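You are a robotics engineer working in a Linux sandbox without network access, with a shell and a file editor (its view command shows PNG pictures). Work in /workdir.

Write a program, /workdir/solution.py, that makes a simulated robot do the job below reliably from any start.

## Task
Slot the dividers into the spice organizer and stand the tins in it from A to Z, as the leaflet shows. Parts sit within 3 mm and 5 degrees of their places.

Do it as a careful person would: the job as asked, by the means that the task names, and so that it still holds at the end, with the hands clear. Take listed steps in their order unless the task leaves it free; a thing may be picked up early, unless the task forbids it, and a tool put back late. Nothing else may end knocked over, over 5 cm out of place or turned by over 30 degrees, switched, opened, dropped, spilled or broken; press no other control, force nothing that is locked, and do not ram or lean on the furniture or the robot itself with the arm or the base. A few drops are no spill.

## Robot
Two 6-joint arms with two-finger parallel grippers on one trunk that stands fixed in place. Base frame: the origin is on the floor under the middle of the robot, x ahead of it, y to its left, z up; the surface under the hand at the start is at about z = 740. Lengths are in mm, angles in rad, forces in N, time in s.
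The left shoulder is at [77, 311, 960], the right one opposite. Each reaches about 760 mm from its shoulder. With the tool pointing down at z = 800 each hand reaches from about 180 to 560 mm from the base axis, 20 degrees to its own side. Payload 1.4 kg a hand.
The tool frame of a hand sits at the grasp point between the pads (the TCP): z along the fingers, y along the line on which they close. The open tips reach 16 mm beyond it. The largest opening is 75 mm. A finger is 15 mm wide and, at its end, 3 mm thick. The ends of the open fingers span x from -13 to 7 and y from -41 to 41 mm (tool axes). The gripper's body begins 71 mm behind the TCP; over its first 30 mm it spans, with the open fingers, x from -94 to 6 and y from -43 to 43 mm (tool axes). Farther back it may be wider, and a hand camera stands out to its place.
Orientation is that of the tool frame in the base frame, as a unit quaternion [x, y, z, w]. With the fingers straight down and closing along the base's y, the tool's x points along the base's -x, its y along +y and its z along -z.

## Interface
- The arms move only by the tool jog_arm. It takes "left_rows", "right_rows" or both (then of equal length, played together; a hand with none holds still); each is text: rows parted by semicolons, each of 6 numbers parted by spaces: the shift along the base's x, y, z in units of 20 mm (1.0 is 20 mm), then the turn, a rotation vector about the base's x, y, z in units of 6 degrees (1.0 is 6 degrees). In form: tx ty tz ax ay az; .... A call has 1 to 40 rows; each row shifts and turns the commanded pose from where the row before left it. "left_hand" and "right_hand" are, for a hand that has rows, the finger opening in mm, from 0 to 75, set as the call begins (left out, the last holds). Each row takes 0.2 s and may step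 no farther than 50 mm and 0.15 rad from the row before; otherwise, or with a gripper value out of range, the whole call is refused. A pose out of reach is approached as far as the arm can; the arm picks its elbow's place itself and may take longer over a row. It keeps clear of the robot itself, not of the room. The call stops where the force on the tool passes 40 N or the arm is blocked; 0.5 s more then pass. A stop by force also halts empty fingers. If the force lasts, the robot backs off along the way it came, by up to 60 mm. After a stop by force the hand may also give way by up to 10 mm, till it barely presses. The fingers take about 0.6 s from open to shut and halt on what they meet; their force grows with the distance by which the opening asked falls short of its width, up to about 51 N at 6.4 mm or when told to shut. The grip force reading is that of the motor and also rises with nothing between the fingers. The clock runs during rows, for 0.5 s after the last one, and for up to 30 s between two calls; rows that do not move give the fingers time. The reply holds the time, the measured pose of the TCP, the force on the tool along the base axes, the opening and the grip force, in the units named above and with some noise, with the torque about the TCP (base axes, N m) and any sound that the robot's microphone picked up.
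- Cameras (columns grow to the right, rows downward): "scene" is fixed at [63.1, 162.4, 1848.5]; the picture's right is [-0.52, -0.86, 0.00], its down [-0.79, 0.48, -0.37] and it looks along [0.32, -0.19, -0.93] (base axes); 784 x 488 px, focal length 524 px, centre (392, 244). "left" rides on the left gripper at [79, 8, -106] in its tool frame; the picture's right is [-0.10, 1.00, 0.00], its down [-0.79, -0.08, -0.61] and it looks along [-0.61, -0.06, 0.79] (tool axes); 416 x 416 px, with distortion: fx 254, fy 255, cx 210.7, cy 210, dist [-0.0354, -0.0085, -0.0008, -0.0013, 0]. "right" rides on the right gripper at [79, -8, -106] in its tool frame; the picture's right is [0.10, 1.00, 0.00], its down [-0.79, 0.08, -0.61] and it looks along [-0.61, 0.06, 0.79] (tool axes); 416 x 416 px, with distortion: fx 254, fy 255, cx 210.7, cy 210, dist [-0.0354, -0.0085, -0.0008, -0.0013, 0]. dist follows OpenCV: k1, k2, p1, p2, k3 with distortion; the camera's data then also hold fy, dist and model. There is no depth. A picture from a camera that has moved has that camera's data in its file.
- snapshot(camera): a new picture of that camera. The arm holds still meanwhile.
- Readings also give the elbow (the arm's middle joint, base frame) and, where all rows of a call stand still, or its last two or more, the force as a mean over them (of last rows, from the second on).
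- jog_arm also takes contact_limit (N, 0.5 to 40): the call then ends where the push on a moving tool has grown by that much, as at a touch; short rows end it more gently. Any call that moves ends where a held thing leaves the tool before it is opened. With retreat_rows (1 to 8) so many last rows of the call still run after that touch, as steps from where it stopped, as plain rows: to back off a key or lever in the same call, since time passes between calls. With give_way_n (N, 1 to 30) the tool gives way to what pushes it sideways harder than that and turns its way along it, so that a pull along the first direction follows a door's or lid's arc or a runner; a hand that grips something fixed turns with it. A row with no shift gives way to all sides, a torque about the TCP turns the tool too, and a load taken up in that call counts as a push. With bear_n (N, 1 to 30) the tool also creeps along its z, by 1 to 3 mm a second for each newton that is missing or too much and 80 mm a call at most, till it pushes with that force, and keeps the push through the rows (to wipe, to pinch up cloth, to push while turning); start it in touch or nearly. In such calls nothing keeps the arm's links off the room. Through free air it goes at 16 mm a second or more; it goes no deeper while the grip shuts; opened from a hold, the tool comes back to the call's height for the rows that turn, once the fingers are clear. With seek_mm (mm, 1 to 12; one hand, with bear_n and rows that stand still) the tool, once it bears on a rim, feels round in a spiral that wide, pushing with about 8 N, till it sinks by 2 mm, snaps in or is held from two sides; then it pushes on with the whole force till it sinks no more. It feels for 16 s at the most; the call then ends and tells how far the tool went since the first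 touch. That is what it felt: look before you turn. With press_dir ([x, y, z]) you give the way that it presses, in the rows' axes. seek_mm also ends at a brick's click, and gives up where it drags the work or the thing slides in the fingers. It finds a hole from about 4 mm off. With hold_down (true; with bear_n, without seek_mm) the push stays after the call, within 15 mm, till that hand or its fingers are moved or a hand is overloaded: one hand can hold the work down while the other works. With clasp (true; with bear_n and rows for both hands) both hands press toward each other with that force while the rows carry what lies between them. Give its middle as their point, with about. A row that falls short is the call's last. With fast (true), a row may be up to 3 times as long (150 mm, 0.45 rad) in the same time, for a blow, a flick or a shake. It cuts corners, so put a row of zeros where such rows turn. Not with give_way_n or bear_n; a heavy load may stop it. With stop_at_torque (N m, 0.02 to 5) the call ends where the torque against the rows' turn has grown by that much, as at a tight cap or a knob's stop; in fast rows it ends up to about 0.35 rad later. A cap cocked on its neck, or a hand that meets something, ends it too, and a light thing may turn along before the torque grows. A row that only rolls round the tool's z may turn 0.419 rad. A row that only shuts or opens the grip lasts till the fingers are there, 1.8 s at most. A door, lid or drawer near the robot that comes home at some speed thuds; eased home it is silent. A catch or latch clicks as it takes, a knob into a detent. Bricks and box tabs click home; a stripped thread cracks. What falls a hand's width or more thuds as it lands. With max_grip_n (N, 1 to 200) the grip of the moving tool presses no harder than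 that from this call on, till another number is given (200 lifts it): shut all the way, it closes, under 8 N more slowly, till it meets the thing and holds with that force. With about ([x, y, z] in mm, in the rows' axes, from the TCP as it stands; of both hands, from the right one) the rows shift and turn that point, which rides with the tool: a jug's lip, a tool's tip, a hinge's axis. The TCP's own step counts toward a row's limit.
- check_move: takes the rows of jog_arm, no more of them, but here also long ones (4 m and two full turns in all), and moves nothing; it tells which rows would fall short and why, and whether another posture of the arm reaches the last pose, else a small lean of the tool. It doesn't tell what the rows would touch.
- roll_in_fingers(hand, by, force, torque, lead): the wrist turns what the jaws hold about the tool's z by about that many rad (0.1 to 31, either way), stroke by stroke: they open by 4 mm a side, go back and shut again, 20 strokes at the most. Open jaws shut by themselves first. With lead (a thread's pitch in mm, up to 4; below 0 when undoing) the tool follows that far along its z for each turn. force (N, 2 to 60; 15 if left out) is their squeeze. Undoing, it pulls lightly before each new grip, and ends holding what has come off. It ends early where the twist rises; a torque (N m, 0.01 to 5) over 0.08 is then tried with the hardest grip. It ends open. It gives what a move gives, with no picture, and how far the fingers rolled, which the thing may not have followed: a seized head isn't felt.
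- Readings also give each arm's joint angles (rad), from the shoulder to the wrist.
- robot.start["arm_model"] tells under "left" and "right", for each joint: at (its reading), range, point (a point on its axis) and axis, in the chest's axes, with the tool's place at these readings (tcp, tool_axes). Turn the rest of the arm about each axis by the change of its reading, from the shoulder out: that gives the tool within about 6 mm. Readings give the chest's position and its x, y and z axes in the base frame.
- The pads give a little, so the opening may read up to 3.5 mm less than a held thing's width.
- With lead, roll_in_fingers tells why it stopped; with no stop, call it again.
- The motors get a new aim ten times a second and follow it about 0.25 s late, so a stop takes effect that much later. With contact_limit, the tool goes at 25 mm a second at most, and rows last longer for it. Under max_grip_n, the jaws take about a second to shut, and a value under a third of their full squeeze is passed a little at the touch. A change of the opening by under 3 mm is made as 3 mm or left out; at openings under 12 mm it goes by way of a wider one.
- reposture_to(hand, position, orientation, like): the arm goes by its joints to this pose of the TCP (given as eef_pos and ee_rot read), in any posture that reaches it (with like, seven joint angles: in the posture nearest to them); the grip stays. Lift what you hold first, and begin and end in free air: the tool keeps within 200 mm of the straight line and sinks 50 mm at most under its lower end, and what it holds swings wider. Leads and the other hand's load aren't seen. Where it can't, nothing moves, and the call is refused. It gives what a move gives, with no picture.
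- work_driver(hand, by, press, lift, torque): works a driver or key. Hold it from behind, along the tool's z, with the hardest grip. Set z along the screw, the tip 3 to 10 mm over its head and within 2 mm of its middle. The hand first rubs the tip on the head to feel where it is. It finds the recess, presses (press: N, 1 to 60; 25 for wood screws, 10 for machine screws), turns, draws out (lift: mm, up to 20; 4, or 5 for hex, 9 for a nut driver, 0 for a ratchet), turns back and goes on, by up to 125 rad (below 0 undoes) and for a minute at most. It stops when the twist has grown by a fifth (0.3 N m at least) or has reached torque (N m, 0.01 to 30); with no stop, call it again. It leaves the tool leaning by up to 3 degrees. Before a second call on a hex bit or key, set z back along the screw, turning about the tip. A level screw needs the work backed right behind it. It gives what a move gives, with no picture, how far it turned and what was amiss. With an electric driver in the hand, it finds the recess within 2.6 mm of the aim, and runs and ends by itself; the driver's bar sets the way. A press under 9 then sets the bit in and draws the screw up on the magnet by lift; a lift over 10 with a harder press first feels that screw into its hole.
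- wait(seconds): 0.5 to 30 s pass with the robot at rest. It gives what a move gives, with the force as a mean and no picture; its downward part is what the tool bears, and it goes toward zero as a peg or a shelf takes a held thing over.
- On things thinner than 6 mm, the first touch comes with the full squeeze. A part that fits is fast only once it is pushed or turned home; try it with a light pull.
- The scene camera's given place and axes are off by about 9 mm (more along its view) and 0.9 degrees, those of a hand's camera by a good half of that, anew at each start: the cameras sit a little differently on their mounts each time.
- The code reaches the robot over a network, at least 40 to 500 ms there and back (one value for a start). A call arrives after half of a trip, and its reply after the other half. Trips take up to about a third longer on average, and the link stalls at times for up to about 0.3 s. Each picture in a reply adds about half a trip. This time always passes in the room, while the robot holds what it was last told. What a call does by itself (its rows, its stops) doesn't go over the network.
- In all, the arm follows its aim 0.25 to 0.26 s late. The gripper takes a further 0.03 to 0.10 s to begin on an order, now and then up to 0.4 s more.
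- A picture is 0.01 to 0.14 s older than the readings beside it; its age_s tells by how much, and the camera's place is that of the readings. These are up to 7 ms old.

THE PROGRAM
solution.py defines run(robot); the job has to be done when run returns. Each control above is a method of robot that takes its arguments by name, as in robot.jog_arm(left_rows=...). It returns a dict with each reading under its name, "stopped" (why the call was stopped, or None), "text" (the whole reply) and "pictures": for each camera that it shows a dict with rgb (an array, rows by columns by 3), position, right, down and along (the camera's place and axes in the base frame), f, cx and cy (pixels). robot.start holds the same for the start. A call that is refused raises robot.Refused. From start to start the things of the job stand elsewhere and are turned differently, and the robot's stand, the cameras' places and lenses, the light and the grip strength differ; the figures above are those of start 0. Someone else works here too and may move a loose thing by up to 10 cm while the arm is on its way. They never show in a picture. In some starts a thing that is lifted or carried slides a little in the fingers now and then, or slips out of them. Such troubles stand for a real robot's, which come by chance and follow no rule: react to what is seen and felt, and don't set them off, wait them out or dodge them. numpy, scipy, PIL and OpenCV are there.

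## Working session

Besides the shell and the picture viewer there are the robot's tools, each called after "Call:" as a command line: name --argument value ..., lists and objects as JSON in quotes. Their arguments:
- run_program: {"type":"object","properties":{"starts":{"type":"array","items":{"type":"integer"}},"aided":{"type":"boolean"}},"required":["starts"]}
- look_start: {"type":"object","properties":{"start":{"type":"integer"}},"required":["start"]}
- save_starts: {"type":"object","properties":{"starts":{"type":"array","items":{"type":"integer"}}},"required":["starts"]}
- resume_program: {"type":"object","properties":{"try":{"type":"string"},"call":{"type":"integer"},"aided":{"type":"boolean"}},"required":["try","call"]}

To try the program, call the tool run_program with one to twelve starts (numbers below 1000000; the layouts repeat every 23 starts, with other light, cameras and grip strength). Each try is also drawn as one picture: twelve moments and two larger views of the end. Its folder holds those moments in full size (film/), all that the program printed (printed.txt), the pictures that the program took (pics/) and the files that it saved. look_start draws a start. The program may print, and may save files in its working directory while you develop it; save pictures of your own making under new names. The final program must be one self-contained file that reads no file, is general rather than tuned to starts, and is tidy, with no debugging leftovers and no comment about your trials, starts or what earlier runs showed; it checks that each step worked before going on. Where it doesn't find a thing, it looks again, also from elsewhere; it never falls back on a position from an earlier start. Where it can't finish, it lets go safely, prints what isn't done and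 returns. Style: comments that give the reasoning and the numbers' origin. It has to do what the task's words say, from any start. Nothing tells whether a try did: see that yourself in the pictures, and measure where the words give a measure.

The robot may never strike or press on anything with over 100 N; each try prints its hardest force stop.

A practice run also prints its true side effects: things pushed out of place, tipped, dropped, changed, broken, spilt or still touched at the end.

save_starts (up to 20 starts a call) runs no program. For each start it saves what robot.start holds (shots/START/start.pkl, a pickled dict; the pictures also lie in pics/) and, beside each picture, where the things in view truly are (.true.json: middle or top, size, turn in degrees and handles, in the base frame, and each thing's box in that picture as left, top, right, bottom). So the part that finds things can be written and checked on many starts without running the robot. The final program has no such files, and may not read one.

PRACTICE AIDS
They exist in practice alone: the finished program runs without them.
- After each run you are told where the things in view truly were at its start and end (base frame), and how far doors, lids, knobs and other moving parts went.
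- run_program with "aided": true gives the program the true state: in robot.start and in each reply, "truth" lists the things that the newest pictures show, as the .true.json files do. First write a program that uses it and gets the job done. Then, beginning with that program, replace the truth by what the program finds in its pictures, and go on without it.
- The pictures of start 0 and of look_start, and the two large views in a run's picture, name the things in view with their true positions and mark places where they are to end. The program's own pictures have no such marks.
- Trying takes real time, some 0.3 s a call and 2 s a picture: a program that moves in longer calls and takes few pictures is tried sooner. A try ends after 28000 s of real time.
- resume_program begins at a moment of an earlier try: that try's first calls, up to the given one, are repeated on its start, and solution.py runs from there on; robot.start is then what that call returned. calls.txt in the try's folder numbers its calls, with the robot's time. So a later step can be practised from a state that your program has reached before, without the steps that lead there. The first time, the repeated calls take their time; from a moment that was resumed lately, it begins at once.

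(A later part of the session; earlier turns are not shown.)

```bash
cd /workdir; cat m/c_vision.py
```

```text
# ---------------------------------------------------------------- pictures and edge fitting

def nominal_mount(hand):
    """The camera's pose in the tool frame, as the task gives it."""
    s = SIDE[hand]
    axes = [[-0.0971 * s, -0.787, -0.6092], [0.9953, -0.077 * s, -0.0592 * s], [0, -0.6121, 0.7908]]
    return frame(Rotation.from_matrix(axes).as_matrix(), [79.4, 7.75 * s, -106.3])


# Corners of a finger in the tool frame, y counted outward from its pad, measured in the hand's own
# pictures: the pad's tip, the outer edge that faces the camera, and the pad's far edge.
FINGER_TIP = np.array([[3.7, 0.2, 16.1], [-6.2, 0.0, 15.4]])
FINGER_OUTER = np.array([[5.5, 2.2, 16.0], [5.1, 7.5, -11.2], [5.7, 22.9, -49.4], [12.0, 18.8, -59.9]])
FINGER_INNER = np.array([[-6.2, 0.0, 15.4], [-21.9, 0.1, -3.0], [-40.4, 1.5, -23.1], [-55.5, 2.5, -40.2]])
FINGER_ROOT = np.array([[6.0, 0.0, -71.0], [6.0, 24.0, -71.0], [-80.0, 0.0, -71.0], [-70.0, 24.0, -71.0]])
FINGER_CORNERS = np.vstack([FINGER_TIP, FINGER_OUTER, FINGER_INNER, FINGER_ROOT])


def on_finger(points, opening, side):
    return (points + [0, opening / 2, 0]) * [1, side, 1]


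def corners_of(low, high):
    return np.array(list(product(*zip(low, high))), float)


class Picture:
    """A picture of a hand's camera, with the joint readings and the opening it was taken at."""

    def __init__(self, arm, data, opening):
        self.arm, self.opening = arm, opening
        self.raw = cv2.GaussianBlur(np.asarray(data["rgb"], np.float32), (0, 0), 0.5)
        self.focal = np.array([data["f"], data.get("fy", data["f"])])
        self.centre = np.array([data["cx"], data["cy"]]) - 0.3      # fits best with pixels counted from 0
        self.lens = data.get("dist", [0.0] * 5)
        axes = Rotation.from_matrix(np.transpose([data["right"], data["down"], data["along"]])).as_matrix()
        self.joints = joints_for(arm.hand, frame(axes, data["position"]) @ inverse(nominal_mount(arm.hand)))
        self.develop()

    def develop(self):
        """Work out all that depends on the arm's calibration."""
        self.rgb = self.raw * self.arm.white.astype(np.float32)
        self.tool = self.arm.tool_at(self.joints)
        self.camera = self.tool @ self.arm.mount
        self.covered = np.zeros(self.raw.shape[:2], np.uint8)
        self.cover_hand(self.tool, self.opening)
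        return self

    def cover_part(self, shape, place):
        self.cover(place, corners_of((*-shape.half, 0), (*shape.half, shape.height)))

    def cover_hand(self, tool, opening, sides=(1, -1)):
        for side in sides:
            self.cover(tool, on_finger(FINGER_CORNERS, opening, side))
        self.cover(tool, corners_of((-94, -47, -90), (9, 47, -63)))

    def cover(self, place, corners):
        """Leave out the pixels behind a convex solid with these corners in its own frame."""
        pixels = self.project(apply(inverse(self.camera) @ place, corners))
        hull = cv2.convexHull(np.round(pixels).astype(np.int32))
        cv2.fillConvexPoly(self.covered, hull, 1)
        cv2.polylines(self.covered, [hull], True, 1, 6)

    def project(self, points):
        """Pixels of points in the camera's frame."""
        depth = np.maximum(points[..., 2], 1.0)
        x, y = points[..., 0] / depth, points[..., 1] / depth
        k1, k2, p1, p2, k3 = self.lens
        r = np.minimum(x * x + y * y, 2.0)       # beyond the picture's corner the polynomial folds back
        gain = 1 + r * (k1 + r * (k2 + r * k3))
        bent = np.stack([x * gain + 2 * p1 * x * y + p2 * (r + 2 * x * x),
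                         y * gain + p1 * (r + 2 * y * y) + 2 * p2 * x * y], -1)
        return bent * self.focal + self.centre

    def pixels_of(self, points):
        """Pixels of points in the world; those behind the camera land far outside."""
        local = apply(inverse(self.camera), points)
        return np.where(local[..., 2:] > 20, self.project(local), -1000.0)

    def on_level(self, pixels, z):
        """The points at this height that the pixels show; very far ones for pixels that look past that level."""
        rays = np.concatenate([(pixels - self.centre) / self.focal, np.ones_like(pixels[..., :1])], -1)
        for _ in range(3):
            rays[..., :2] += (pixels - self.project(100 * rays)) / self.focal
        rays = rays @ self.camera[:3, :3].T
        return self.camera[:3, 3] + rays * (z - self.camera[2, 3]) / np.minimum(rays[..., 2:], -0.01)

    def sample(self, pixels, image=None, outside=None):
        """Interpolated values at an array of pixels with two leading axes."""
        border = cv2.BORDER_REPLICATE if outside is None else cv2.BORDER_CONSTANT
        return cv2.remap(self.rgb if image is None else image, pixels.astype(np.float32), None, cv2.INTER_LINEAR,
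                         borderMode=border, borderValue=outside or 0)

    def shows(self, pixels, border=3):
        """Which pixels lie in the picture and beside the gripper."""
        height, width = self.covered.shape
        column, row = np.moveaxis(np.clip(pixels, -1, width + height).astype(int), -1, 0)
        inside = (column >= border) & (row >= border) & (column < width - border) & (row < height - border)
        return inside & (self.covered[row * inside, column * inside] == 0)


def hidden_by(blocks, eye, points):
    """Which points lie behind one of the axis-aligned blocks, each given as (low corner, high corner)."""
    if len(blocks) == 0:
        return np.zeros(len(points), bool)
    blocks, sight = np.asarray(blocks, float), (eye - points + 1e-9)[:, None]
    low = (blocks[:, 0] + 0.05 - points[:, None]) / sight
    high = (blocks[:, 1] - 0.05 - points[:, None]) / sight
    enter, leave = np.minimum(low, high).max(2), np.maximum(low, high).min(2)
    return ((leave > np.maximum(enter, 0)) & (enter < 1)).any(1)


def along_lines(lines, step, margin=1.2):
    """Edge samples (point, direction, way to the thing's own side) on lines (start, end, that way)."""
    samples = []
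    for start, end, inward in lines:
        span = np.subtract(end, start, dtype=float)
        length = np.linalg.norm(span)
        for at in np.linspace(margin, length - margin, max(2, int((length - 2 * margin) / step) + 1)):
            samples.append([start + span * at / length, span / length, inward])
    return np.array(samples, float)


def steps_in(profiles):
    """The change over two pixels, along profiles that are sampled every half pixel."""
    return profiles[:, 4:] - profiles[:, :-4]


def brightness_of(profiles):
    return profiles.mean((1, 2))[:, None] + 15


@dataclass
class Fit:
    pose: np.ndarray             # of the thing, in the camera's frame
    information: np.ndarray      # of a twist in the thing's frame, for edge errors of one pixel
    support: float               # how many edge samples were found where the pose has them
    share: float                 # the same as a share of those that should be seen


def scan_edges(picture, where, shape, reach):
    """For the shape's visible edges: the edge strength across each, and how a twist moves each in the picture."""
    edges = shape.edges(inverse(where)[:3, 3])
    points = apply(where, edges[:, 0])
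    pixels = picture.project(points)
    along, inward = (picture.project(apply(where, edges[:, 0] + 0.5 * edges[:, k])) - pixels for k in (1, 2))
    length = np.linalg.norm(along, axis=1)
    keep = picture.shows(pixels) & (points[:, 2] > 20) & (length > 0.08)
    offsets = np.arange(-reach - 1, reach + 1.01, 0.5)
    if not keep.any():
        return offsets[2:-2], np.zeros((0, len(offsets) - 4)), np.zeros((0, 6))
    points, pixels, along = points[keep], pixels[keep], along[keep] / length[keep, None]
    normals = along[:, ::-1] * [-1, 1]
    normals *= np.sign((inward[keep] * normals).sum(1))[:, None]
    lines = pixels[:, None] + offsets[:, None] * normals[:, None]
    profiles = sum(picture.sample(lines + k * along[:, None]) for k in (-1, 0, 1)) / 3
    strength = shape.strength(profiles) * picture.shows(lines[:, 2:-2], border=1)
    slope = normals * picture.focal / points[:, 2:]
    slope = np.c_[slope, -(slope * points[:, :2]).sum(1) / points[:, 2]] @ where[:3, :3]
    return offsets[2:-2], strength, np.c_[slope, np.cross(edges[keep, 0], slope)]


def search_edges(picture, where, shape, spread, reach=26, tries=1200):
    """The random twist from the spread that lays the shape best on edges, by narrowing draws."""
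    offsets, strength, motion = scan_edges(picture, where, shape, reach)
    random = np.random.default_rng(0)
    draws = random.normal(size=(tries, spread.shape[1]))
    for blur in (4, 3, 2, 1.5, 1):
        smooth = gaussian_filter1d(np.minimum(strength, 1.5), 2 * blur, axis=1, mode="constant") * blur
        at = np.clip(np.rint(2 * (draws @ (motion @ spread).T + reach)).astype(int), 0, len(offsets) - 1)
        score = smooth[np.arange(len(smooth)), at].sum(1) - 0.3 * (draws ** 2).sum(1)
        best = draws[np.argsort(-score)[:40]]
        scatter = random.normal(size=(tries, 40)) @ (best - best.mean(0)) / np.sqrt(80)
        draws = np.vstack([best, best[random.integers(0, 40, tries)] + scatter])
    return best[0]


def fit_edges(picture, guess, shape, spread, search=False, reaches=(6, 4, 3, 2, 2)):
    """Lay a shape on the picture's edges. The columns of spread are the twists of one standard deviation."""
    state = search_edges(picture, guess, shape, spread) if search else np.zeros(spread.shape[1])
    for reach in reaches:
        offsets, strength, motion = scan_edges(picture, guess @ from_twist(spread @ state), shape, reach)
        before, middle, after = strength[:, :-2], strength[:, 1:-1], strength[:, 2:]
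        peaks = middle * ((middle > before) & (middle >= after))
        pick = np.arange(len(peaks)), (peaks * np.exp(-(offsets[1:-1] / reach) ** 2)).argmax(1)
        curve = np.minimum(before[pick] - 2 * middle[pick] + after[pick], -1e-6)
        found = offsets[1:-1][pick[1]] + np.clip(0.25 * (before[pick] - after[pick]) / curve, -0.5, 0.5)
        trust, slopes, step = np.minimum(peaks[pick], 1) ** 2, motion @ spread, np.zeros_like(state)
        for k in range(8):
            weights = trust / (1 + ((found - slopes @ step) / max(0.5 * reach * 0.75 ** k, 0.6)) ** 2) ** 2
            step = np.linalg.solve(slopes.T @ (slopes * weights[:, None]) + np.eye(len(state)),
                                   slopes.T @ (weights * found) - state)
        state = state + step
    return Fit(guess @ from_twist(spread @ state), motion.T @ (motion * weights[:, None]), weights.sum(),
               weights.sum() / max(len(weights), 1))


def spread_of(shift, turn_degrees):
    return np.diag(np.r_[np.broadcast_to(shift, 3), np.broadcast_to(turn_degrees, 3) * DEG])


def colour_ratios(rgb):
    """log(red / green) and log(green / blue): they tell a colour whatever its shading."""
    logs = np.log(np.asarray(rgb, np.float32) + 6)
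    return logs[..., :2] - logs[..., 1:]


# ---------------------------------------------------------------- the shapes that are fitted

class FingerShape:
    """The outline of both fingers in the tool frame."""

    def __init__(self, opening):
        lines = []
        for side in (1, -1):
            for outline, inward in ((FINGER_OUTER[:3], (0, -side, 0)), (FINGER_INNER, (0, side, 0)),
                                    (FINGER_TIP, (0, 0, -1))):
                corners = on_finger(outline, opening, side)
                lines += [(a, b, inward) for a, b in zip(corners, corners[1:])]
        self.samples = along_lines(lines, 2.8)

    def edges(self, eye):
        return self.samples

    @staticmethod
    def strength(profiles):
        return np.maximum(-steps_in(profiles.mean(2)), 0) / brightness_of(profiles) / 0.2


class BoxShape:
    """The organizer's rim, grooves and foot; contents are blocks that may hide them."""

    def __init__(self, contents=()):
        self.blocks, lines = [((*-BOX_HALF, BOX_FEET), (*BOX_HALF, BOX_FLOOR)), *contents], []
        for (low, high), axis in product(contents, (0, 1)):
            if high[axis] - low[axis] < 3 * DIVIDER_HALF:        # a divider: its upper edges count too
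                inward = np.eye(3)[axis]
                start, across = np.r_[low[:2], high[2]], inward * (high - low)
                lines += [(start, high - across, inward), (start + across, high, -inward)]
        for axis, side in product((0, 1), (1, -1)):
            def at(along, out, z):
                return np.array([along, side * out, z] if axis else [side * out, along, z])

            def block(a, b):
                return np.minimum(a, b), np.maximum(a, b)

            outer, end = BOX_HALF[axis], BOX_HALF[1 - axis]
            back, inner = outer - BOX_WALL, outer - BOX_WALL - GROOVE_DEPTH
            self.blocks.append(block(at(-end, back, BOX_FEET), at(end, outer, BOX_RIM)))
            lines += [(at(-end, outer, BOX_RIM), at(end, outer, BOX_RIM), at(0, -1, 0)),
                      (at(-end, outer, BOX_FEET), at(end, outer, BOX_FEET), (0, 0, 1))]
            grooves = GROOVES if axis else np.zeros(1)
            corner = end - BOX_WALL - GROOVE_DEPTH
            for a, b in zip([-corner, *grooves + GROOVE_HALF], [*grooves - GROOVE_HALF, corner]):
                self.blocks.append(block(at(a, inner, BOX_FEET), at(b, back + 1, BOX_RIM)))
                lines.append((at(a, inner, BOX_RIM), at(b, inner, BOX_RIM), at(0, 1, 0)))
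            for groove, way in product(grooves, (1, -1)):
                lip = at(groove + way * GROOVE_HALF, inner, BOX_RIM)
                lines += [(lip, lip + at(0, GROOVE_DEPTH, 0), at(way, 0, 0)), (lip, lip - [0, 0, 36], at(way, 0, 0))]
        for x, y in product((1, -1), (1, -1)):
            lines.append(((*BOX_HALF * [x, y], BOX_FEET), (*BOX_HALF * [x, y], BOX_RIM), (-x, -y, 0)))
        self.samples = along_lines(lines, 4.0)

    def edges(self, eye):
        return self.samples[~hidden_by(self.blocks, eye, self.samples[:, 0])]

    @staticmethod
    def strength(profiles):
        """Wood is redder than what lies around it, and its lit faces more so than its shaded ones."""
        return np.maximum(steps_in(profiles[..., 0] - 0.75 * profiles[..., 2]), 0) / brightness_of(profiles) / 0.2


class DividerShape:
    """A divider's upper face and its outline: short ones are notched from above, the long one from below."""
    height, rounding = DIVIDER_HEIGHT, 0.0

    def __init__(self, long):
        half = LONG_HALF if long else SHORT_HALF
        self.half = np.array([half, DIVIDER_HALF])
        notches = GROOVES if long else np.zeros(1)
        pieces = list(zip([-half, *notches + NOTCH_HALF], [*notches - NOTCH_HALF, half]))
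        middle, top, t = DIVIDER_HEIGHT / 2, DIVIDER_HEIGHT, DIVIDER_HALF
        spans = [(a, b, 0, middle) if long else (a, b, middle, top) for a, b in pieces]
        spans.append((-half, half, middle, top) if long else (-half, half, 0, middle))
        self.blocks = [((a, -t, low), (b, t, high)) for a, b, low, high in spans]
        self.core = np.array([(x, 0, z) for a, b in pieces for x in np.arange(a + 5, b - 4, 5) for z in (15, 25, 35)])
        upper, upper_ends, outline = [], [], []
        for (a, b), s in product([(-half, half)] if long else pieces, (1, -1)):
            upper += [((a, s * t, top), (b, s * t, top), (0, -s, 0))]
            upper_ends += [((b if s > 0 else a, -t, top), (b if s > 0 else a, t, top), (-s, 0, 0))]
        for (a, b), s in product(pieces if long else [(-half, half)], (1, -1)):
            outline += [((a, s * t, 0), (b, s * t, 0), (0, -s, 1))]
        for e, s in product((1, -1), (1, -1)):
            outline += [((e * half, s * t, 0), (e * half, s * t, top), (-e, -s, 0))]
            outline += [((x + e * NOTCH_HALF, s * t, 0 if long else middle),
                         (x + e * NOTCH_HALF, s * t, middle if long else top), (e, -s, 0)) for x in notches]
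        lower_ends = [((e * half, -t, 0), (e * half, t, 0), (-e, 0, 1)) for e in (1, -1)]
        # Seen end on, only the short edges tell the place along its length, so they are sampled closely.
        self.upper = np.vstack([along_lines(upper, 3.0), along_lines(upper_ends, 0.4)])
        self.outline = np.vstack([along_lines(outline, 3.0), along_lines(lower_ends, 0.4)])

    def edges(self, eye):
        # An edge is part of the outline where just one of its two faces is turned to the eye.
        facing = ((eye - self.outline[:, 0]) * self.outline[:, 2] < 0).sum(1)
        samples = np.vstack([self.upper, self.outline[facing == 1]])
        return samples[~hidden_by(self.blocks, eye, samples[:, 0])]

    @staticmethod
    def strength(profiles):
        """The dividers' wood has more red for its green than the tray, the fingers or the organizer.
        Between its own faces, and before other dividers, only the brightness changes."""
        redder = np.maximum(steps_in(profiles[..., 0] - 1.3 * profiles[..., 1]), 0) / 0.12
        return (redder + np.abs(steps_in(profiles.mean(2))) / 0.4) / brightness_of(profiles)

    @staticmethod
    def likeness(rgb):
        """Red wood: the first colour ratio is 0.36 and the second 0.43; the organizer has 0.24 and 0.44 or more."""
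        first, second = np.moveaxis(colour_ratios(rgb), -1, 0)
        return np.clip((first - 0.4 * second - 0.08) / 0.06, 0, 1) * np.clip((second - 0.6 * first) / 0.08, 0, 1)


def ring(radius, z, angles):
    return np.stack(np.broadcast_arrays(radius * np.cos(angles), radius * np.sin(angles), z), -1)


class TinShape:
    """A tin's outline, and the rim of the end that faces the eye. Both rims are bevelled."""
    half, height, rounding = np.full(2, TIN_RADIUS), TIN_HEIGHT, TIN_RADIUS
    RADIUS, BEVEL = TIN_RADIUS - 0.35, 1.7       # as the edges appear in close pictures
    ROUND = np.arange(0, 360, 10) * DEG

    def edges(self, eye):
        toward, grazing = np.arctan2(eye[1], eye[0]), np.arccos(min(1, self.RADIUS / np.hypot(*eye[:2])))
        samples, near = [], np.abs(wrapped(self.ROUND - toward)) < grazing
        for z, up in ((TIN_HEIGHT, 1), (0.0, -1)):
            angles = self.ROUND if (eye[2] - z) * up > 0 else self.ROUND[near]
            outward, along = ring(1, 0, angles), ring(1, 0, angles + np.pi / 2)
            core = ring(self.RADIUS - self.BEVEL, z - up * self.BEVEL, angles)
            # On the outline the bevel is seen edge-on; elsewhere its middle makes the edge.
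            slant, normals = (outward + [0, 0, up]) / np.sqrt(2), np.cross(along, eye - core)
            normals /= np.linalg.norm(normals, axis=1, keepdims=True)
            fit = (normals * slant).sum(1, keepdims=True)
            normals = np.where(np.abs(fit) > np.sqrt(0.5), normals * np.sign(fit), slant)
            samples.append(np.stack([core + self.BEVEL * normals, along, -outward], 1))
        for angle in (toward - grazing, toward + grazing) if grazing else ():
            samples.append([[ring(self.RADIUS, z, angle), (0, 0, 1), ring(-1, 0, angle)] for z in np.arange(4, 68, 4.0)])
        return np.vstack(samples)

    @staticmethod
    def strength(profiles):
        """Tins come in all colours, so any change counts."""
        return np.linalg.norm(steps_in(profiles), axis=2) / brightness_of(profiles) / 0.25


class NearTinShape(TinShape):
    """From near by the seam under the lid and the label's edges show too, and would otherwise be taken for rims."""
    RINGS = ((52.7, 17), (41.7, 9), (15.6, 9))       # the height and the number of samples of each

    def edges(self, eye):
        samples = [super().edges(eye)]
        for z, count in self.RINGS:
            angles = np.arctan2(eye[1], eye[0]) + np.linspace(-60, 60, count) * DEG
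            samples.append(np.stack([ring(TIN_RADIUS, z, angles), ring(1, 0, angles + np.pi / 2), ring(0, 1, angles)], 1))
        return np.vstack(samples)

    @staticmethod
    def strength(profiles):
        """Highest on a step, and on the middle of a thin line."""
        lines = np.linalg.norm(2 * profiles[:, 2:-2] - profiles[:, 4:] - profiles[:, :-4], axis=2)
        return np.hypot(TinShape.strength(profiles), 1.3 * lines / brightness_of(profiles) / 0.25)


class LeafletShape:
    """An A3 sheet that leans back on a stand. Its frame lies at the middle of its lower edge, x into the stand."""
    HALF, HEIGHT, LEAN = 210.0, 297.0, turn("y", 30 * DEG)
    strength = staticmethod(TinShape.strength)

    def edges(self, eye):
        left, up = np.array([0, self.HALF, 0]), self.HEIGHT * self.LEAN[:3, 2]
        return along_lines([(-left, left, up), (left, left + up, -left), (-left, up - left, left)], 8.0)


@dataclass
class Partly:
    """What is left to see of a shape behind blocks. The pose is that of the shape in the blocks' frame."""
    shape: object
    blocks: list
    pose: np.ndarray

    def edges(self, eye):
        samples = self.shape.edges(eye)
        return samples[~hidden_by(self.blocks, apply(self.pose, eye), apply(self.pose, samples[:, 0]))]

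    def strength(self, profiles):
        return self.shape.strength(profiles)
```

```bash
cd /workdir; cat m/d_calib.py m/e_find.py m/e_misc.py m/e_tins.py
```

```text
# ---------------------------------------------------------------- calibration of an arm

class Calibration:
    """Where the tool and its camera truly are for given joint readings.

    The unknowns: an offset of each joint, the sag of four joints under load, the camera's seat on
    its mount, the arm's height over the table, and the organizer's place (x, y, heading).
    """
    OFFSETS, SAG, SEAT, HEIGHT, BOX = slice(0, 6), slice(6, 10), slice(10, 16), 16, slice(17, 20)
    PRIOR = np.r_[np.array([1, 1, 1, 3, 3, 3]) * DEG, np.array([0.15, 0.15, 0.6, 0.6]) * DEG,
                  3, 3, 6, np.full(3, 0.5 * DEG), 5, 40, 40, 8 * DEG]
    JOINT_PLAY = 0.08 * DEG      # what the model leaves unexplained from one pose to the next

    def __init__(self, hand):
        self.hand = hand
        self.forget()

    def forget(self):
        self.values, self.covariance = np.zeros(len(self.PRIOR)), np.diag(self.PRIOR ** 2)
        self.base = np.eye(4)            # lines this arm's world up with the other arm's
        self.white = np.ones(3)
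        self.finger_fit, self.box_guess, self.box_fits = None, np.eye(4), {}

    @property
    def mount(self):
        return nominal_mount(self.hand) @ from_twist(self.values[self.SEAT])

    @property
    def root(self):
        return self.base @ pose(z=self.values[self.HEIGHT])

    @property
    def box(self):
        x, y, heading = self.values[self.BOX]
        return self.base @ self.box_guess @ pose(x, y) @ turn("z", heading)

    def joint_errors(self, joints):
        torques = gravity_torques(joint_frames(self.hand, joints))
        return self.values[self.OFFSETS] + np.r_[0, self.values[self.SAG], 0] * torques

    def tool_at(self, joints):
        return self.root @ forward(self.hand, joints + self.joint_errors(joints))

    def joints_for(self, tool):
        """The joint readings at which the tool truly has this pose (or stack of poses)."""
        true = joints_for(self.hand, inverse(self.root) @ tool)
        if true.ndim > 1:        # near enough for a check of reach
            return true - self.values[self.OFFSETS]
        return true - self.joint_errors(true - self.joint_errors(true))

    def sensitivity(self, joints, thing):
        """How the unknowns, and single joints, shift the camera against a thing, as twists in the thing's frame."""
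        frames = joint_frames(self.hand, joints + self.joint_errors(joints))
        seen = inverse(thing) @ self.root
        by_joint = np.transpose([adjoint(seen @ at)[:, 3 + "xyz".index(axis)] for at, axis in zip(frames, JOINT_AXES)])
        by_seat = adjoint(seen @ frames[-1] @ WRIST_TO_TOOL @ self.mount)
        by_box = -np.eye(6)[:, [0, 1, 5]]
        return np.c_[by_joint, (by_joint * gravity_torques(frames))[:, 1:5], by_seat, np.eye(6)[:, 2], by_box], by_joint

    def box_spread(self, joints):
        """How far the organizer may appear from where it is expected, in the form that fit_edges takes."""
        slopes, _ = self.sensitivity(joints, self.box)
        return np.linalg.cholesky(slopes @ self.covariance @ slopes.T + spread_of(1.5, 0.4) ** 2)

    def solve(self):
        """Robust least squares over the fit of the fingers and all fits of the organizer."""
        for _ in range(6):
            terms = []
            if self.finger_fit is not None:
                slopes = np.zeros((6, len(self.values)))
                slopes[:, self.SEAT] = adjoint(self.mount)
                terms.append((to_twist(self.mount @ self.finger_fit.pose), slopes, self.finger_fit,
                              spread_of(0.3, 0.2) ** 2))
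            for picture, fit in self.box_fits.items():
                slopes, by_joint = self.sensitivity(picture.joints, self.box)
                error = to_twist(inverse(self.box) @ self.tool_at(picture.joints) @ self.mount @ fit.pose)
                terms.append((error, slopes, fit, by_joint @ by_joint.T * self.JOINT_PLAY ** 2))
            normal, pull = np.diag(self.PRIOR ** -2.0), -self.values / self.PRIOR ** 2
            for error, slopes, fit, floor in terms:
                noise = np.linalg.inv(fit.information + np.linalg.inv(spread_of(50, 20) ** 2)) + floor
                doubt = error @ np.linalg.solve(noise + slopes @ self.covariance @ slopes.T, error)
                weight = np.linalg.inv(noise) / max(1, doubt / 25)
                normal += slopes.T @ weight @ slopes
                pull -= slopes.T @ weight @ error
            self.covariance = np.linalg.inv(normal)
            self.values = self.values + self.covariance @ pull

    def learn_white(self, pictures):
        """The table is grey and fills most of the work area, so its median colour gives the cast."""
        x, y = np.meshgrid(np.arange(250, 800, 10), np.arange(-650, 450, 10))
        colours = []
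        for picture in pictures:
            pixels = picture.pixels_of(np.stack([x, y, np.full(x.shape, TABLE_Z)], -1))
            colours.append(picture.sample(pixels, picture.raw)[picture.shows(pixels)])
        ratios = colour_ratios(np.vstack(colours))
        cast = np.median(ratios, 0)
        for width in (0.2, 0.12, 0.08):
            cast = np.median(ratios[np.linalg.norm(ratios - cast, axis=1) < width], 0)
        self.white = np.exp([-cast[0], 0, cast[1]])

    def learn_fingers(self, pictures):
        """In the mean of several pictures only the fingers stay sharp; they show the camera's seat."""
        mean = copy(pictures[0])
        mean.rgb, mean.covered = np.mean([p.develop().rgb for p in pictures], 0), np.zeros_like(mean.covered)
        guess = inverse(nominal_mount(self.hand))
        spread = adjoint(inverse(guess)) @ np.diag(self.PRIOR[self.SEAT])
        fit = fit_edges(mean, guess, FingerShape(mean.opening), spread, search=True)
        if fit.share > 0.4:
            self.finger_fit = fit
            self.solve()

    def fit_box(self, picture, search):
        spread = self.box_spread(picture.joints) if search else spread_of(0.4, 0.1)
        return fit_edges(picture, inverse(picture.develop().camera) @ self.box, EMPTY_BOX, spread, search,
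                         reaches=(10, 6, 4, 3, 2, 2) if search else (3, 2))

    def learn_box(self, close, distant):
        """Learn from pictures of the empty organizer. Returns the share of its edges that each close one confirms.

        A single picture may fit a wrong pose well and mislead the others. So each close one gets its turn
        to come first, and each picture is fitted once more against what the others say.
        """
        prior, outcomes = (self.values, self.covariance), []
        for first in range(len(close)):
            (self.values, self.covariance), self.box_fits = prior, {}
            for picture in 2 * (close[first:] + close[:first] + distant):
                if self.box_fits.pop(picture, None):
                    self.solve()
                fit = self.fit_box(picture, search=True)
                if fit.support > 90 and fit.share > 0.33:
                    self.box_fits[picture] = fit
                    self.solve()
            outcomes.append(([self.fit_box(picture, search=False).share for picture in close], self.values, self.covariance))
            say('  cal', first, np.round(outcomes[-1][0], 2), len(self.box_fits), self.values[:6] / DEG)
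            if min(outcomes[-1][0]) > 0.42:
                break
        shares, self.values, self.covariance = max(outcomes, key=lambda outcome: sum(outcome[0]))
        return np.array(shares)


# ---------------------------------------------------------------- finding things

EMPTY_BOX, TIN_SHAPE, DISTANT_TIN, LEAFLET_SHAPE = BoxShape(), NearTinShape(), TinShape(), LeafletShape()
SHORT_SHAPE, LONG_SHAPE = DividerShape(long=False), DividerShape(long=True)
MAP_X, MAP_Y = (165.0, 900.0), (-850.0, 560.0)      # the part of the table that is searched


def on_table(points):
    x, y = points[..., 0], points[..., 1]
    return (x > MAP_X[0]) & (x < MAP_X[1]) & (y > MAP_Y[0]) & (y < MAP_Y[1])


def table_grid(step, z):
    x, y = np.meshgrid(np.arange(*MAP_X, step), np.arange(*MAP_Y, step), indexing="ij")
    return np.stack([x, y, np.full(x.shape, z)], -1)


def locate(picture, guess, shape, spread, search=True):
    """The pose near the guess at which the shape lies on the picture's edges, and the fit."""
    fit = fit_edges(picture, inverse(picture.camera) @ guess, shape, spread, search)
    if not isinstance(getattr(shape, 'shape', shape), TinShape): say('   fit', type(shape).__name__, getattr(picture, 'index', ''), round(fit.share, 2), round(fit.support), tw(inverse(guess) @ picture.camera @ fit.pose))
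    return picture.camera @ fit.pose, fit


def locate_tin(picture, guess, spread, shape=TIN_SHAPE, slides=(0,)):
    """The same for a near tin. Its rings are easily taken for each other, so the search starts several times."""
    toward = np.arctan2(*apply(inverse(guess), picture.camera[:3, 3])[1::-1])
    found = [locate(picture, guess @ pose(*ring(nearer, -slide, toward)), shape, spread)
             for nearer, slide in product((0, -4, 4), slides)]
    return max(found, key=lambda outcome: outcome[1].support)


def refined(pictures, guess, shape, spread):
    """The upright pose near the guess on which the three pictures that show it best agree, and how well it fits."""
    def shown(picture):
        eye = apply(inverse(guess), picture.camera[:3, 3])
        return picture.shows(picture.pixels_of(apply(guess, shape.edges(eye)[:, 0]))).sum() / np.linalg.norm(eye)

    found = [locate(picture, guess, shape, spread) for picture in sorted(pictures, key=shown)[-3:]]
    twist = np.median([to_twist(inverse(guess) @ place) for place, _ in found], 0)
    return levelled(guess @ from_twist(twist)), np.median([fit.share for _, fit in found])


def apart(a, b):
    """The distance between two poses, seen from above."""
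    return np.linalg.norm(a[..., :2, 3] - b[..., :2, 3], axis=-1)


def within(place, half, points):
    """Which points lie over the rectangle with these half sides round the pose."""
    return (np.abs(apply(inverse(place), points)[..., :2]) < half).all(-1)


def colours_at(picture, points):
    pixels = picture.pixels_of(np.reshape(points, (1, -1, 3)))
    return picture.sample(pixels)[picture.shows(pixels)]


def likeness(rgb, ratios, widths):
    """1 for the colour with these ratios, falling to 0 for others."""
    return np.exp(-0.5 * (((colour_ratios(rgb) - ratios) / widths) ** 2).sum(-1))


BOX_WOOD = (0.24, 0.62)      # its colour ratios


def guess_box(picture):
    """The place where the organizer's outline best fits yellow wood in this picture, and its score."""
    step = 6.0
    grid = table_grid(step, TABLE_Z + 0.7 * BOX_RIM)
    pixels = picture.pixels_of(grid)
    wood = np.minimum(2 * likeness(picture.sample(pixels), BOX_WOOD, (0.11, 0.2)), 1)
    votes = ((wood - 0.4) * picture.shows(pixels)).astype(np.float32)
    around = np.stack(np.meshgrid(*[np.arange(-40, 41) * step] * 2, indexing="ij"), -1)
    best = (0.0, None)
    for heading in np.arange(0, 180, 4) * DEG:
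        outside = (np.abs(around @ turn("z", heading)[:2, :2]) - BOX_HALF).max(-1)
        outline = (outside < 4) - 0.7 * ((outside > 10) & (outside < 34))
        score = cv2.filter2D(votes, -1, outline.astype(np.float32), borderType=cv2.BORDER_CONSTANT)
        at = np.unravel_index(score.argmax(), score.shape)
        if score[at] > best[0]:
            best = (score[at], pose(*grid[at][:2], TABLE_Z) @ turn("z", heading))
    return best


def carved(pictures, maps, grid):
    """High where the maps of all pictures that show a point of the grid are high there."""
    total, count = np.zeros(grid.shape[:2], np.float32), np.zeros(grid.shape[:2], np.float32)
    for picture, image in zip(pictures, maps):
        pixels = picture.pixels_of(grid)
        weight = picture.shows(pixels) * (300 / np.linalg.norm(grid - picture.camera[:3, 3], axis=-1)) ** 4
        total += weight * np.log(picture.sample(pixels, image) + 0.1)
        count += weight
    return (np.exp(total / (count + 1e-6)) - 0.1).clip(0) * (count > 0.05)


BAR_STEP = 2.5


def bar_scores(image, half_length, half_width, flank):
    """For each point of a map the best match with a bar that has empty flanks, and that bar's heading."""
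    step = BAR_STEP
    size = int((half_length + 2 * flank) / step) + 1
    around = np.stack(np.meshgrid(*[np.arange(-size, size + 1) * step] * 2, indexing="ij"), -1)
    best, headings = np.zeros(image.shape, np.float32), np.zeros(image.shape)
    for heading in np.arange(0, np.pi, min(5 / half_length, 0.06)):
        along, across = np.moveaxis(np.abs(around @ turn("z", heading)[:2, :2]), -1, 0)
        core = np.clip(half_width + step / 2 - across, 0, step) * (along < half_length)
        ends = (across < half_width + step / 2) & (along > half_length + 2) & (along < half_length + 2 * flank)
        sides = (np.abs(across - half_width - flank) < flank / 2) & (along < half_length)
        left = around @ turn("z", heading)[:2, 1] > 0
        bars = [core / core.sum() - 2 * sides * half / sides.sum() - 0.3 * ends / ends.sum() for half in (left, ~left)]
        score = np.minimum(*[cv2.filter2D(image, -1, np.float32(bar), borderType=cv2.BORDER_CONSTANT) for bar in bars])
        headings[score > best] = heading
        best = np.maximum(best, score)
    return best, headings


def red_wood_map(pictures):
    """A grid on the table, and a map of it that is high only where there is red wood at every height of a divider."""
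    maps = [DividerShape.likeness(picture.rgb).astype(np.float32) for picture in pictures]
    layers = [carved(pictures, maps, table_grid(BAR_STEP, TABLE_Z + TRAY_FLOOR + z)) for z in (14, 26, 38)]
    return table_grid(BAR_STEP, TABLE_Z + TRAY_FLOOR), np.sqrt(np.prod(layers, 0))


def find_dividers(pictures, grid, wood, shape, most):
    """Poses of standing dividers of this shape, each with a vote from 0 to 1."""
    score, headings = bar_scores(wood, shape.half[0], DIVIDER_HALF, 10.0)
    found = []
    for _ in range(most + 6):
        at = np.unravel_index(score.argmax(), score.shape)
        if len(found) == most or score[at] < 0.15:
            break
        guess = pose(*grid[at]) @ turn("z", headings[at])
        place, share = refined(pictures, guess, shape, spread_of((4, 2, 1), (0.1, 0.1, 1.5)))
        # A short one may be a piece of the long one, unless both its ends are in view with no wood beyond them.
        ends = [place @ pose(side * (shape.half[0] + 20), 0, DIVIDER_HEIGHT) for side in (1, -1)]
        shown = all(any(picture.shows(picture.pixels_of(end[:3, 3])) for picture in pictures) for end in ends)
        beyond = max(wood[within(end, (10, 3), grid)].mean() if on_table(end[:3, 3]) else 0 for end in ends)
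        whole = shown and beyond < 0.5 * score[at]
        say('  bar', round(score[at], 2), round(share, 2), whole, round(beyond, 2), place[:3, 3], round(heading_of(place) / DEG))
        if whole and share > 0.3 and score[at] * share > 0.12:
            found.append((place, score[at]))
        score[within(guess, shape.half + [15, 14], grid)] = 0
    return found


def detail_of(picture):
    """From 0 where the picture is plain to 1 on edges and print."""
    grey = cv2.GaussianBlur(np.log(picture.rgb.mean(2) + 15), (0, 0), 0.7)
    detail = np.abs(grey - cv2.GaussianBlur(grey, (0, 0), 1.5))
    grain = np.median(detail[picture.covered == 0])
    return np.clip(detail / max(0.02, 6 * grain) - 0.3, 0, 1)


def find_leaflet(pictures):
    """The pose at which the sheet covers most print and leaves least outside, by narrowing random draws."""
    prints = [cv2.GaussianBlur(detail_of(picture), (0, 0), 2.5) - 0.2 for picture in pictures]
    half, heights = LeafletShape.HALF, np.linspace(20, LeafletShape.HEIGHT - 45, 7)
    across = np.linspace(12 - half, half - 12, 12)
    sheet, beside = list(product([0], across, heights)), list(product([0], (half + 25, -half - 25), heights))
    points = np.vstack([apply(LeafletShape.LEAN, sheet + beside), [(-35, y, 0) for y in across]])
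    signs = np.where(np.arange(len(points)) < len(sheet), 1, -1)
    random = np.random.default_rng(0)
    draws = random.uniform((450, -500, -0.7), (1000, 400, 0.7), (2000, 3))
    for _ in range(6):
        spots, score = apply(pose(*draws.T[:2], TABLE_Z) @ turn("z", draws[:, 2]), points), 0
        for picture, printed in zip(pictures, prints):
            pixels = picture.pixels_of(spots)
            score += (picture.sample(pixels, printed) * picture.shows(pixels)) @ signs
        best = draws[np.argsort(-score)[:25]]
        draws = np.vstack([best, best[random.integers(0, 25, 400)] + random.normal(size=(400, 3)) * best.std(0) / 2])
    guess = pose(*best[0, :2], TABLE_Z) @ turn("z", best[0, 2])
    return refined(pictures, guess, LEAFLET_SHAPE, spread_of((12, 12, 0.1), (0.1, 0.1, 3)))[0]


def plate_side(pictures, box):
    """The organizer's pose, turned round if need be so that its name plate is on the -y wall.

    The plate is black and 88 x 23 mm. Of the two long walls only one may be in view: then the plate
    is on that one, or else on the other.
    """
    vote = 0.0
    for picture, side in product(pictures, (-1, 1)):
        eye = apply(inverse(box), picture.camera[:3, 3]) - [0, side * BOX_HALF[1], BOX_RIM / 2]
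        plate, wall = (colours_at(picture, apply(box, list(product(xs, [side * BOX_HALF[1]], (21, 27, 33)))))
                       for xs in (np.arange(-40, 41, 5), np.r_[-100:-54:5, 55:101:5]))
        if side * eye[1] > 0.25 * np.linalg.norm(eye) and len(plate) > 40 and len(wall) > 25:
            # Wood has much more red than blue, and the plate has none.
            warmth = [np.percentile(colour_ratios(colours).sum(1), 70) for colours in (plate, wall)]
            vote += side * np.clip(1 - 2 * warmth[0] / max(warmth[1], 0.3), -1, 1) * side * eye[1] / np.linalg.norm(eye) ** 3
    say('plate', vote * 1e5)
    return box @ turn("z", np.pi) if vote > 0 else box


BARE_STEP = 5.0


def plain_table(pictures):
    """The points of a grid on which the table or a tray is bare, and how far each is from anything else."""
    # Beyond the table's edge lies a wooden floor.
    maps = [np.float32((cv2.dilate(detail_of(picture), np.ones((3, 3))) < 0.5) & (colour_ratios(picture.rgb)[..., 0] < 0.15))
            for picture in pictures]
    grid = table_grid(BARE_STEP, TABLE_Z + TRAY_FLOOR / 2)
    bare = np.pad(cv2.medianBlur(np.uint8(carved(pictures, maps, grid) > 0.4), 3), 1)
    return grid, BARE_STEP * cv2.distanceTransform(bare, cv2.DIST_L2, 5)[1:-1, 1:-1]


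def edge_maps(picture, directions=8):
    """For each direction across an edge, a map of how clearly there is such an edge, from 0 to 1."""
    smooth = cv2.GaussianBlur(picture.rgb, (0, 0), 0.8)
    scale = 8 * (cv2.blur(smooth.mean(2), (7, 7)) + 15)[..., None]
    across, down = (cv2.Sobel(smooth, -1, *order) / scale for order in ((1, 0), (0, 1)))
    slopes = np.array([np.linalg.norm(np.cos(a) * across + np.sin(a) * down, axis=2)
                       for a in np.arange(directions) * np.pi / directions], np.float32)
    clear = np.clip((slopes - np.roll(slopes, directions // 2, 0) - 0.008) / 0.05, 0, 1)
    return np.array([cv2.GaussianBlur(layer, (0, 0), 0.8) for layer in clear])


def tin_candidates(picture, most=22):
    """The places on the table at which the outline of a standing tin lies best on the picture's edges."""
    maps, eye = edge_maps(picture), picture.camera[:3, 3]
    height, width = picture.covered.shape
    grid = np.stack(np.meshgrid(np.arange(0.0, width, 2), np.arange(0.0, height, 2)), -1)
    lids = picture.on_level(grid, TABLE_Z + TRAY_FLOOR / 2 + TIN_HEIGHT)
    wanted = picture.shows(grid) & on_table(lids) & (np.linalg.norm(lids - eye, axis=-1) < 600)
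    lids, scores = lids[wanted][:, None], np.zeros(wanted.shape, np.float32)
    toward = np.arctan2(*np.moveaxis(eye[:2] - lids[..., :2], -1, 0)[::-1])
    # The lid's rim, both sides, and the near half of the foot, with angles counted from the way to the eye.
    angles = np.r_[np.arange(0, 360, 24), [-87] * 3, [87] * 3, -60, -20, 20, 60] * DEG
    depths = np.r_[np.zeros(15), 15, 35, 55, 15, 35, 55, np.full(4, TIN_HEIGHT)]
    points = lids + ring(TinShape.RADIUS, -depths, toward + angles)
    upright = (depths > 0) & (depths < TIN_HEIGHT)
    pixels = picture.pixels_of(points)
    along = picture.pixels_of(points + ring(1.0 - upright, upright, toward + angles + np.pi / 2)) - pixels
    layer = np.rint(np.arctan2(along[..., 0], -along[..., 1]) * len(maps) / np.pi).astype(int) % len(maps)
    shown = picture.shows(pixels)
    column, row = np.moveaxis(np.rint(pixels).astype(int), -1, 0) * shown
    scores[wanted] = (maps[layer, row, column] * shown).sum(1) / (shown.sum(1) + 5)
    peaks = np.argwhere((scores == maximum_filter(scores, 7)) & (scores > 0.15))
    peaks = peaks[np.argsort(-scores[tuple(peaks.T)])[:most]]
    return [pose(*at[:2], TABLE_Z + TRAY_FLOOR / 2) for at in picture.on_level(grid[tuple(peaks.T)], TABLE_Z + TRAY_FLOOR / 2 + TIN_HEIGHT)]


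# The tins from A to Z, as the leaflet lists them. For each: its two colour ratios, then the logarithms
# of how much lighter the print is than the lid, and the lid's lightest part than the tin's side.
SPICES = {"anise": (-0.35, -0.44, 0.6, 1.0), "basil": (-0.42, 0.48, 0.76, 1.2), "chili": (0.88, 0.06, 0.73, 1.1),
          "dill": (-0.7, -0.02, 0.63, 0.9), "fennel": (0.01, -0.01, -0.75, 0.4), "ginger": (0.15, 1.05, -0.85, 0.4),
          "mace": (0.4, -0.18, -0.9, 0.4), "nutmeg": (0.32, 0.23, 1.0, 1.3), "oregano": (-0.02, -0.05, 0.47, 0.85),
          "pepper": (-0.01, -0.03, 1.3, 1.55), "sumac": (0.33, -0.6, 0.68, 1.1), "turmeric": (0.55, 0.65, -0.55, 0.45)}
LID = np.array([(x, y, TIN_HEIGHT) for x, y in product(np.arange(-16, 17, 1.6), repeat=2) if np.hypot(x, y) < 16])


def read_tin(picture, place):
    """For each spice, how well a tin at this place matches it, from 0 to 1."""
    known = np.array(list(SPICES.values()))

    def hue_misfit(ratios):
        """Glare and blur weaken a colour but keep its hue."""
        strong = np.linalg.norm(known[:, :2], axis=1)
        fade = np.clip(known[:, :2] @ ratios / strong ** 2, 0.65, 1.2)
        return (np.linalg.norm(ratios - fade[:, None] * known[:, :2], axis=1) / (0.06 + 0.1 * strong)) ** 2

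    lid = colours_at(picture, apply(place, LID))
    count = len(lid)
    if count < 0.6 * len(LID):
        return np.zeros(len(SPICES))
    # Most of a lid is plain. Sorted by brightness, the plain part lies at one end and the print at the other.
    lid = lid[np.argsort(lid.mean(1))]
    lightest = lid[-count // 16:].mean() + 6
    if lid[count // 20].mean() + lid[-count // 20].mean() < 2 * lid[count // 2].mean():
        lid = lid[::-1]
    plain = lid[count // 10:count * 4 // 10].mean(0)
    contrast = np.log((lid[-count // 16:].mean() + 6) / (plain.mean() + 6))
    misfit = hue_misfit(colour_ratios(plain)) + (np.log(np.maximum(contrast / known[:, 2], 0.1)) / 0.4) ** 2
    # Above its label the side is plain too; light from the room makes it a little warmer than the lid.
    eye = apply(inverse(place), picture.camera[:3, 3]) - [0, 0, TIN_HEIGHT]
    band = ring(TIN_RADIUS, np.array([48, 57, 60, 63, 66])[:, None], np.arctan2(eye[1], eye[0]) + np.linspace(-1, 1, 11))
    side = colours_at(picture, apply(place, band))
    if len(side) > 15 and np.hypot(*eye[:2]) > TIN_RADIUS + 0.25 * eye[2]:
        side = np.median(side, 0)
        misfit += hue_misfit(colour_ratios(side) - [0.03, 0.06])
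        misfit += ((np.log(lightest / (side.mean() + 6)) - known[:, 3]) / 0.22) ** 2
    else:
        misfit *= 1.5
    return (1 + misfit / 10) ** -3


@dataclass
class Sighting:
    pose: np.ndarray
    weight: float                # grows with how large the tin is in the pictures
    votes: np.ndarray            # for each spice


def sight_tins(picture, leaflet):
    """All that looks like a standing tin in one picture, except the tins that are printed on the leaflet."""
    found, to_sheet = [], inverse(leaflet @ LeafletShape.LEAN)
    sheet = (0, -LeafletShape.HALF, 0), (1, LeafletShape.HALF, LeafletShape.HEIGHT)
    for guess in tin_candidates(picture):
        if hidden_by([sheet], apply(to_sheet, picture.camera[:3, 3]), apply(to_sheet @ guess, [(0, 0, 10)]))[0]:
            continue
        seen = inverse(picture.camera) @ guess
        shape = TIN_SHAPE if np.linalg.norm(seen[:3, 3]) < 260 else DISTANT_TIN
        fit = fit_edges(picture, seen, shape, spread_of((3, 3, 1.5), 0.2), reaches=(4, 2, 2))
        place = pose(*(picture.camera @ fit.pose)[:3, 3])
        clear = np.clip((fit.share - 0.18) / 0.25, 0, 1) * min(1, fit.support / 25)
        found.append(Sighting(place, (400 / np.linalg.norm(fit.pose[:3, 3])) ** 3, clear * read_tin(picture, place)))
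    return found


def merged(pictures, sightings):
    """Join the sightings (a list for each picture) of one place; a picture that shows it without a tin counts against."""
    left = sorted(((s, k) for k, found in enumerate(sightings) for s in found), key=lambda e: -e[0].votes.max())
    joined = []
    while left and left[0][0].votes.max() > 0.03:
        first = left[0][0].pose[:3, 3]
        group = {k: s for s, k in left[::-1] if np.linalg.norm(s.pose[:3, 3] - first) < 18}.values()
        left = [(s, k) for s, k in left if np.linalg.norm(s.pose[:3, 3] - first) > 1.6 * TIN_RADIUS]
        middle = np.average([s.pose[:3, 3] for s in group], 0, [s.weight * s.votes.max() + 1e-9 for s in group])
        lid = (middle + ring(TIN_RADIUS, TIN_HEIGHT, TinShape.ROUND))
        chances = sum((400 / np.linalg.norm(middle - p.camera[:3, 3])) ** 3 for p in pictures if p.shows(p.pixels_of(lid)).all())
        weight = sum(s.weight for s in group)
        joined.append(Sighting(pose(*middle), weight, sum(s.weight * s.votes for s in group) / (max(chances, weight) + 0.3)))
    return joined
```

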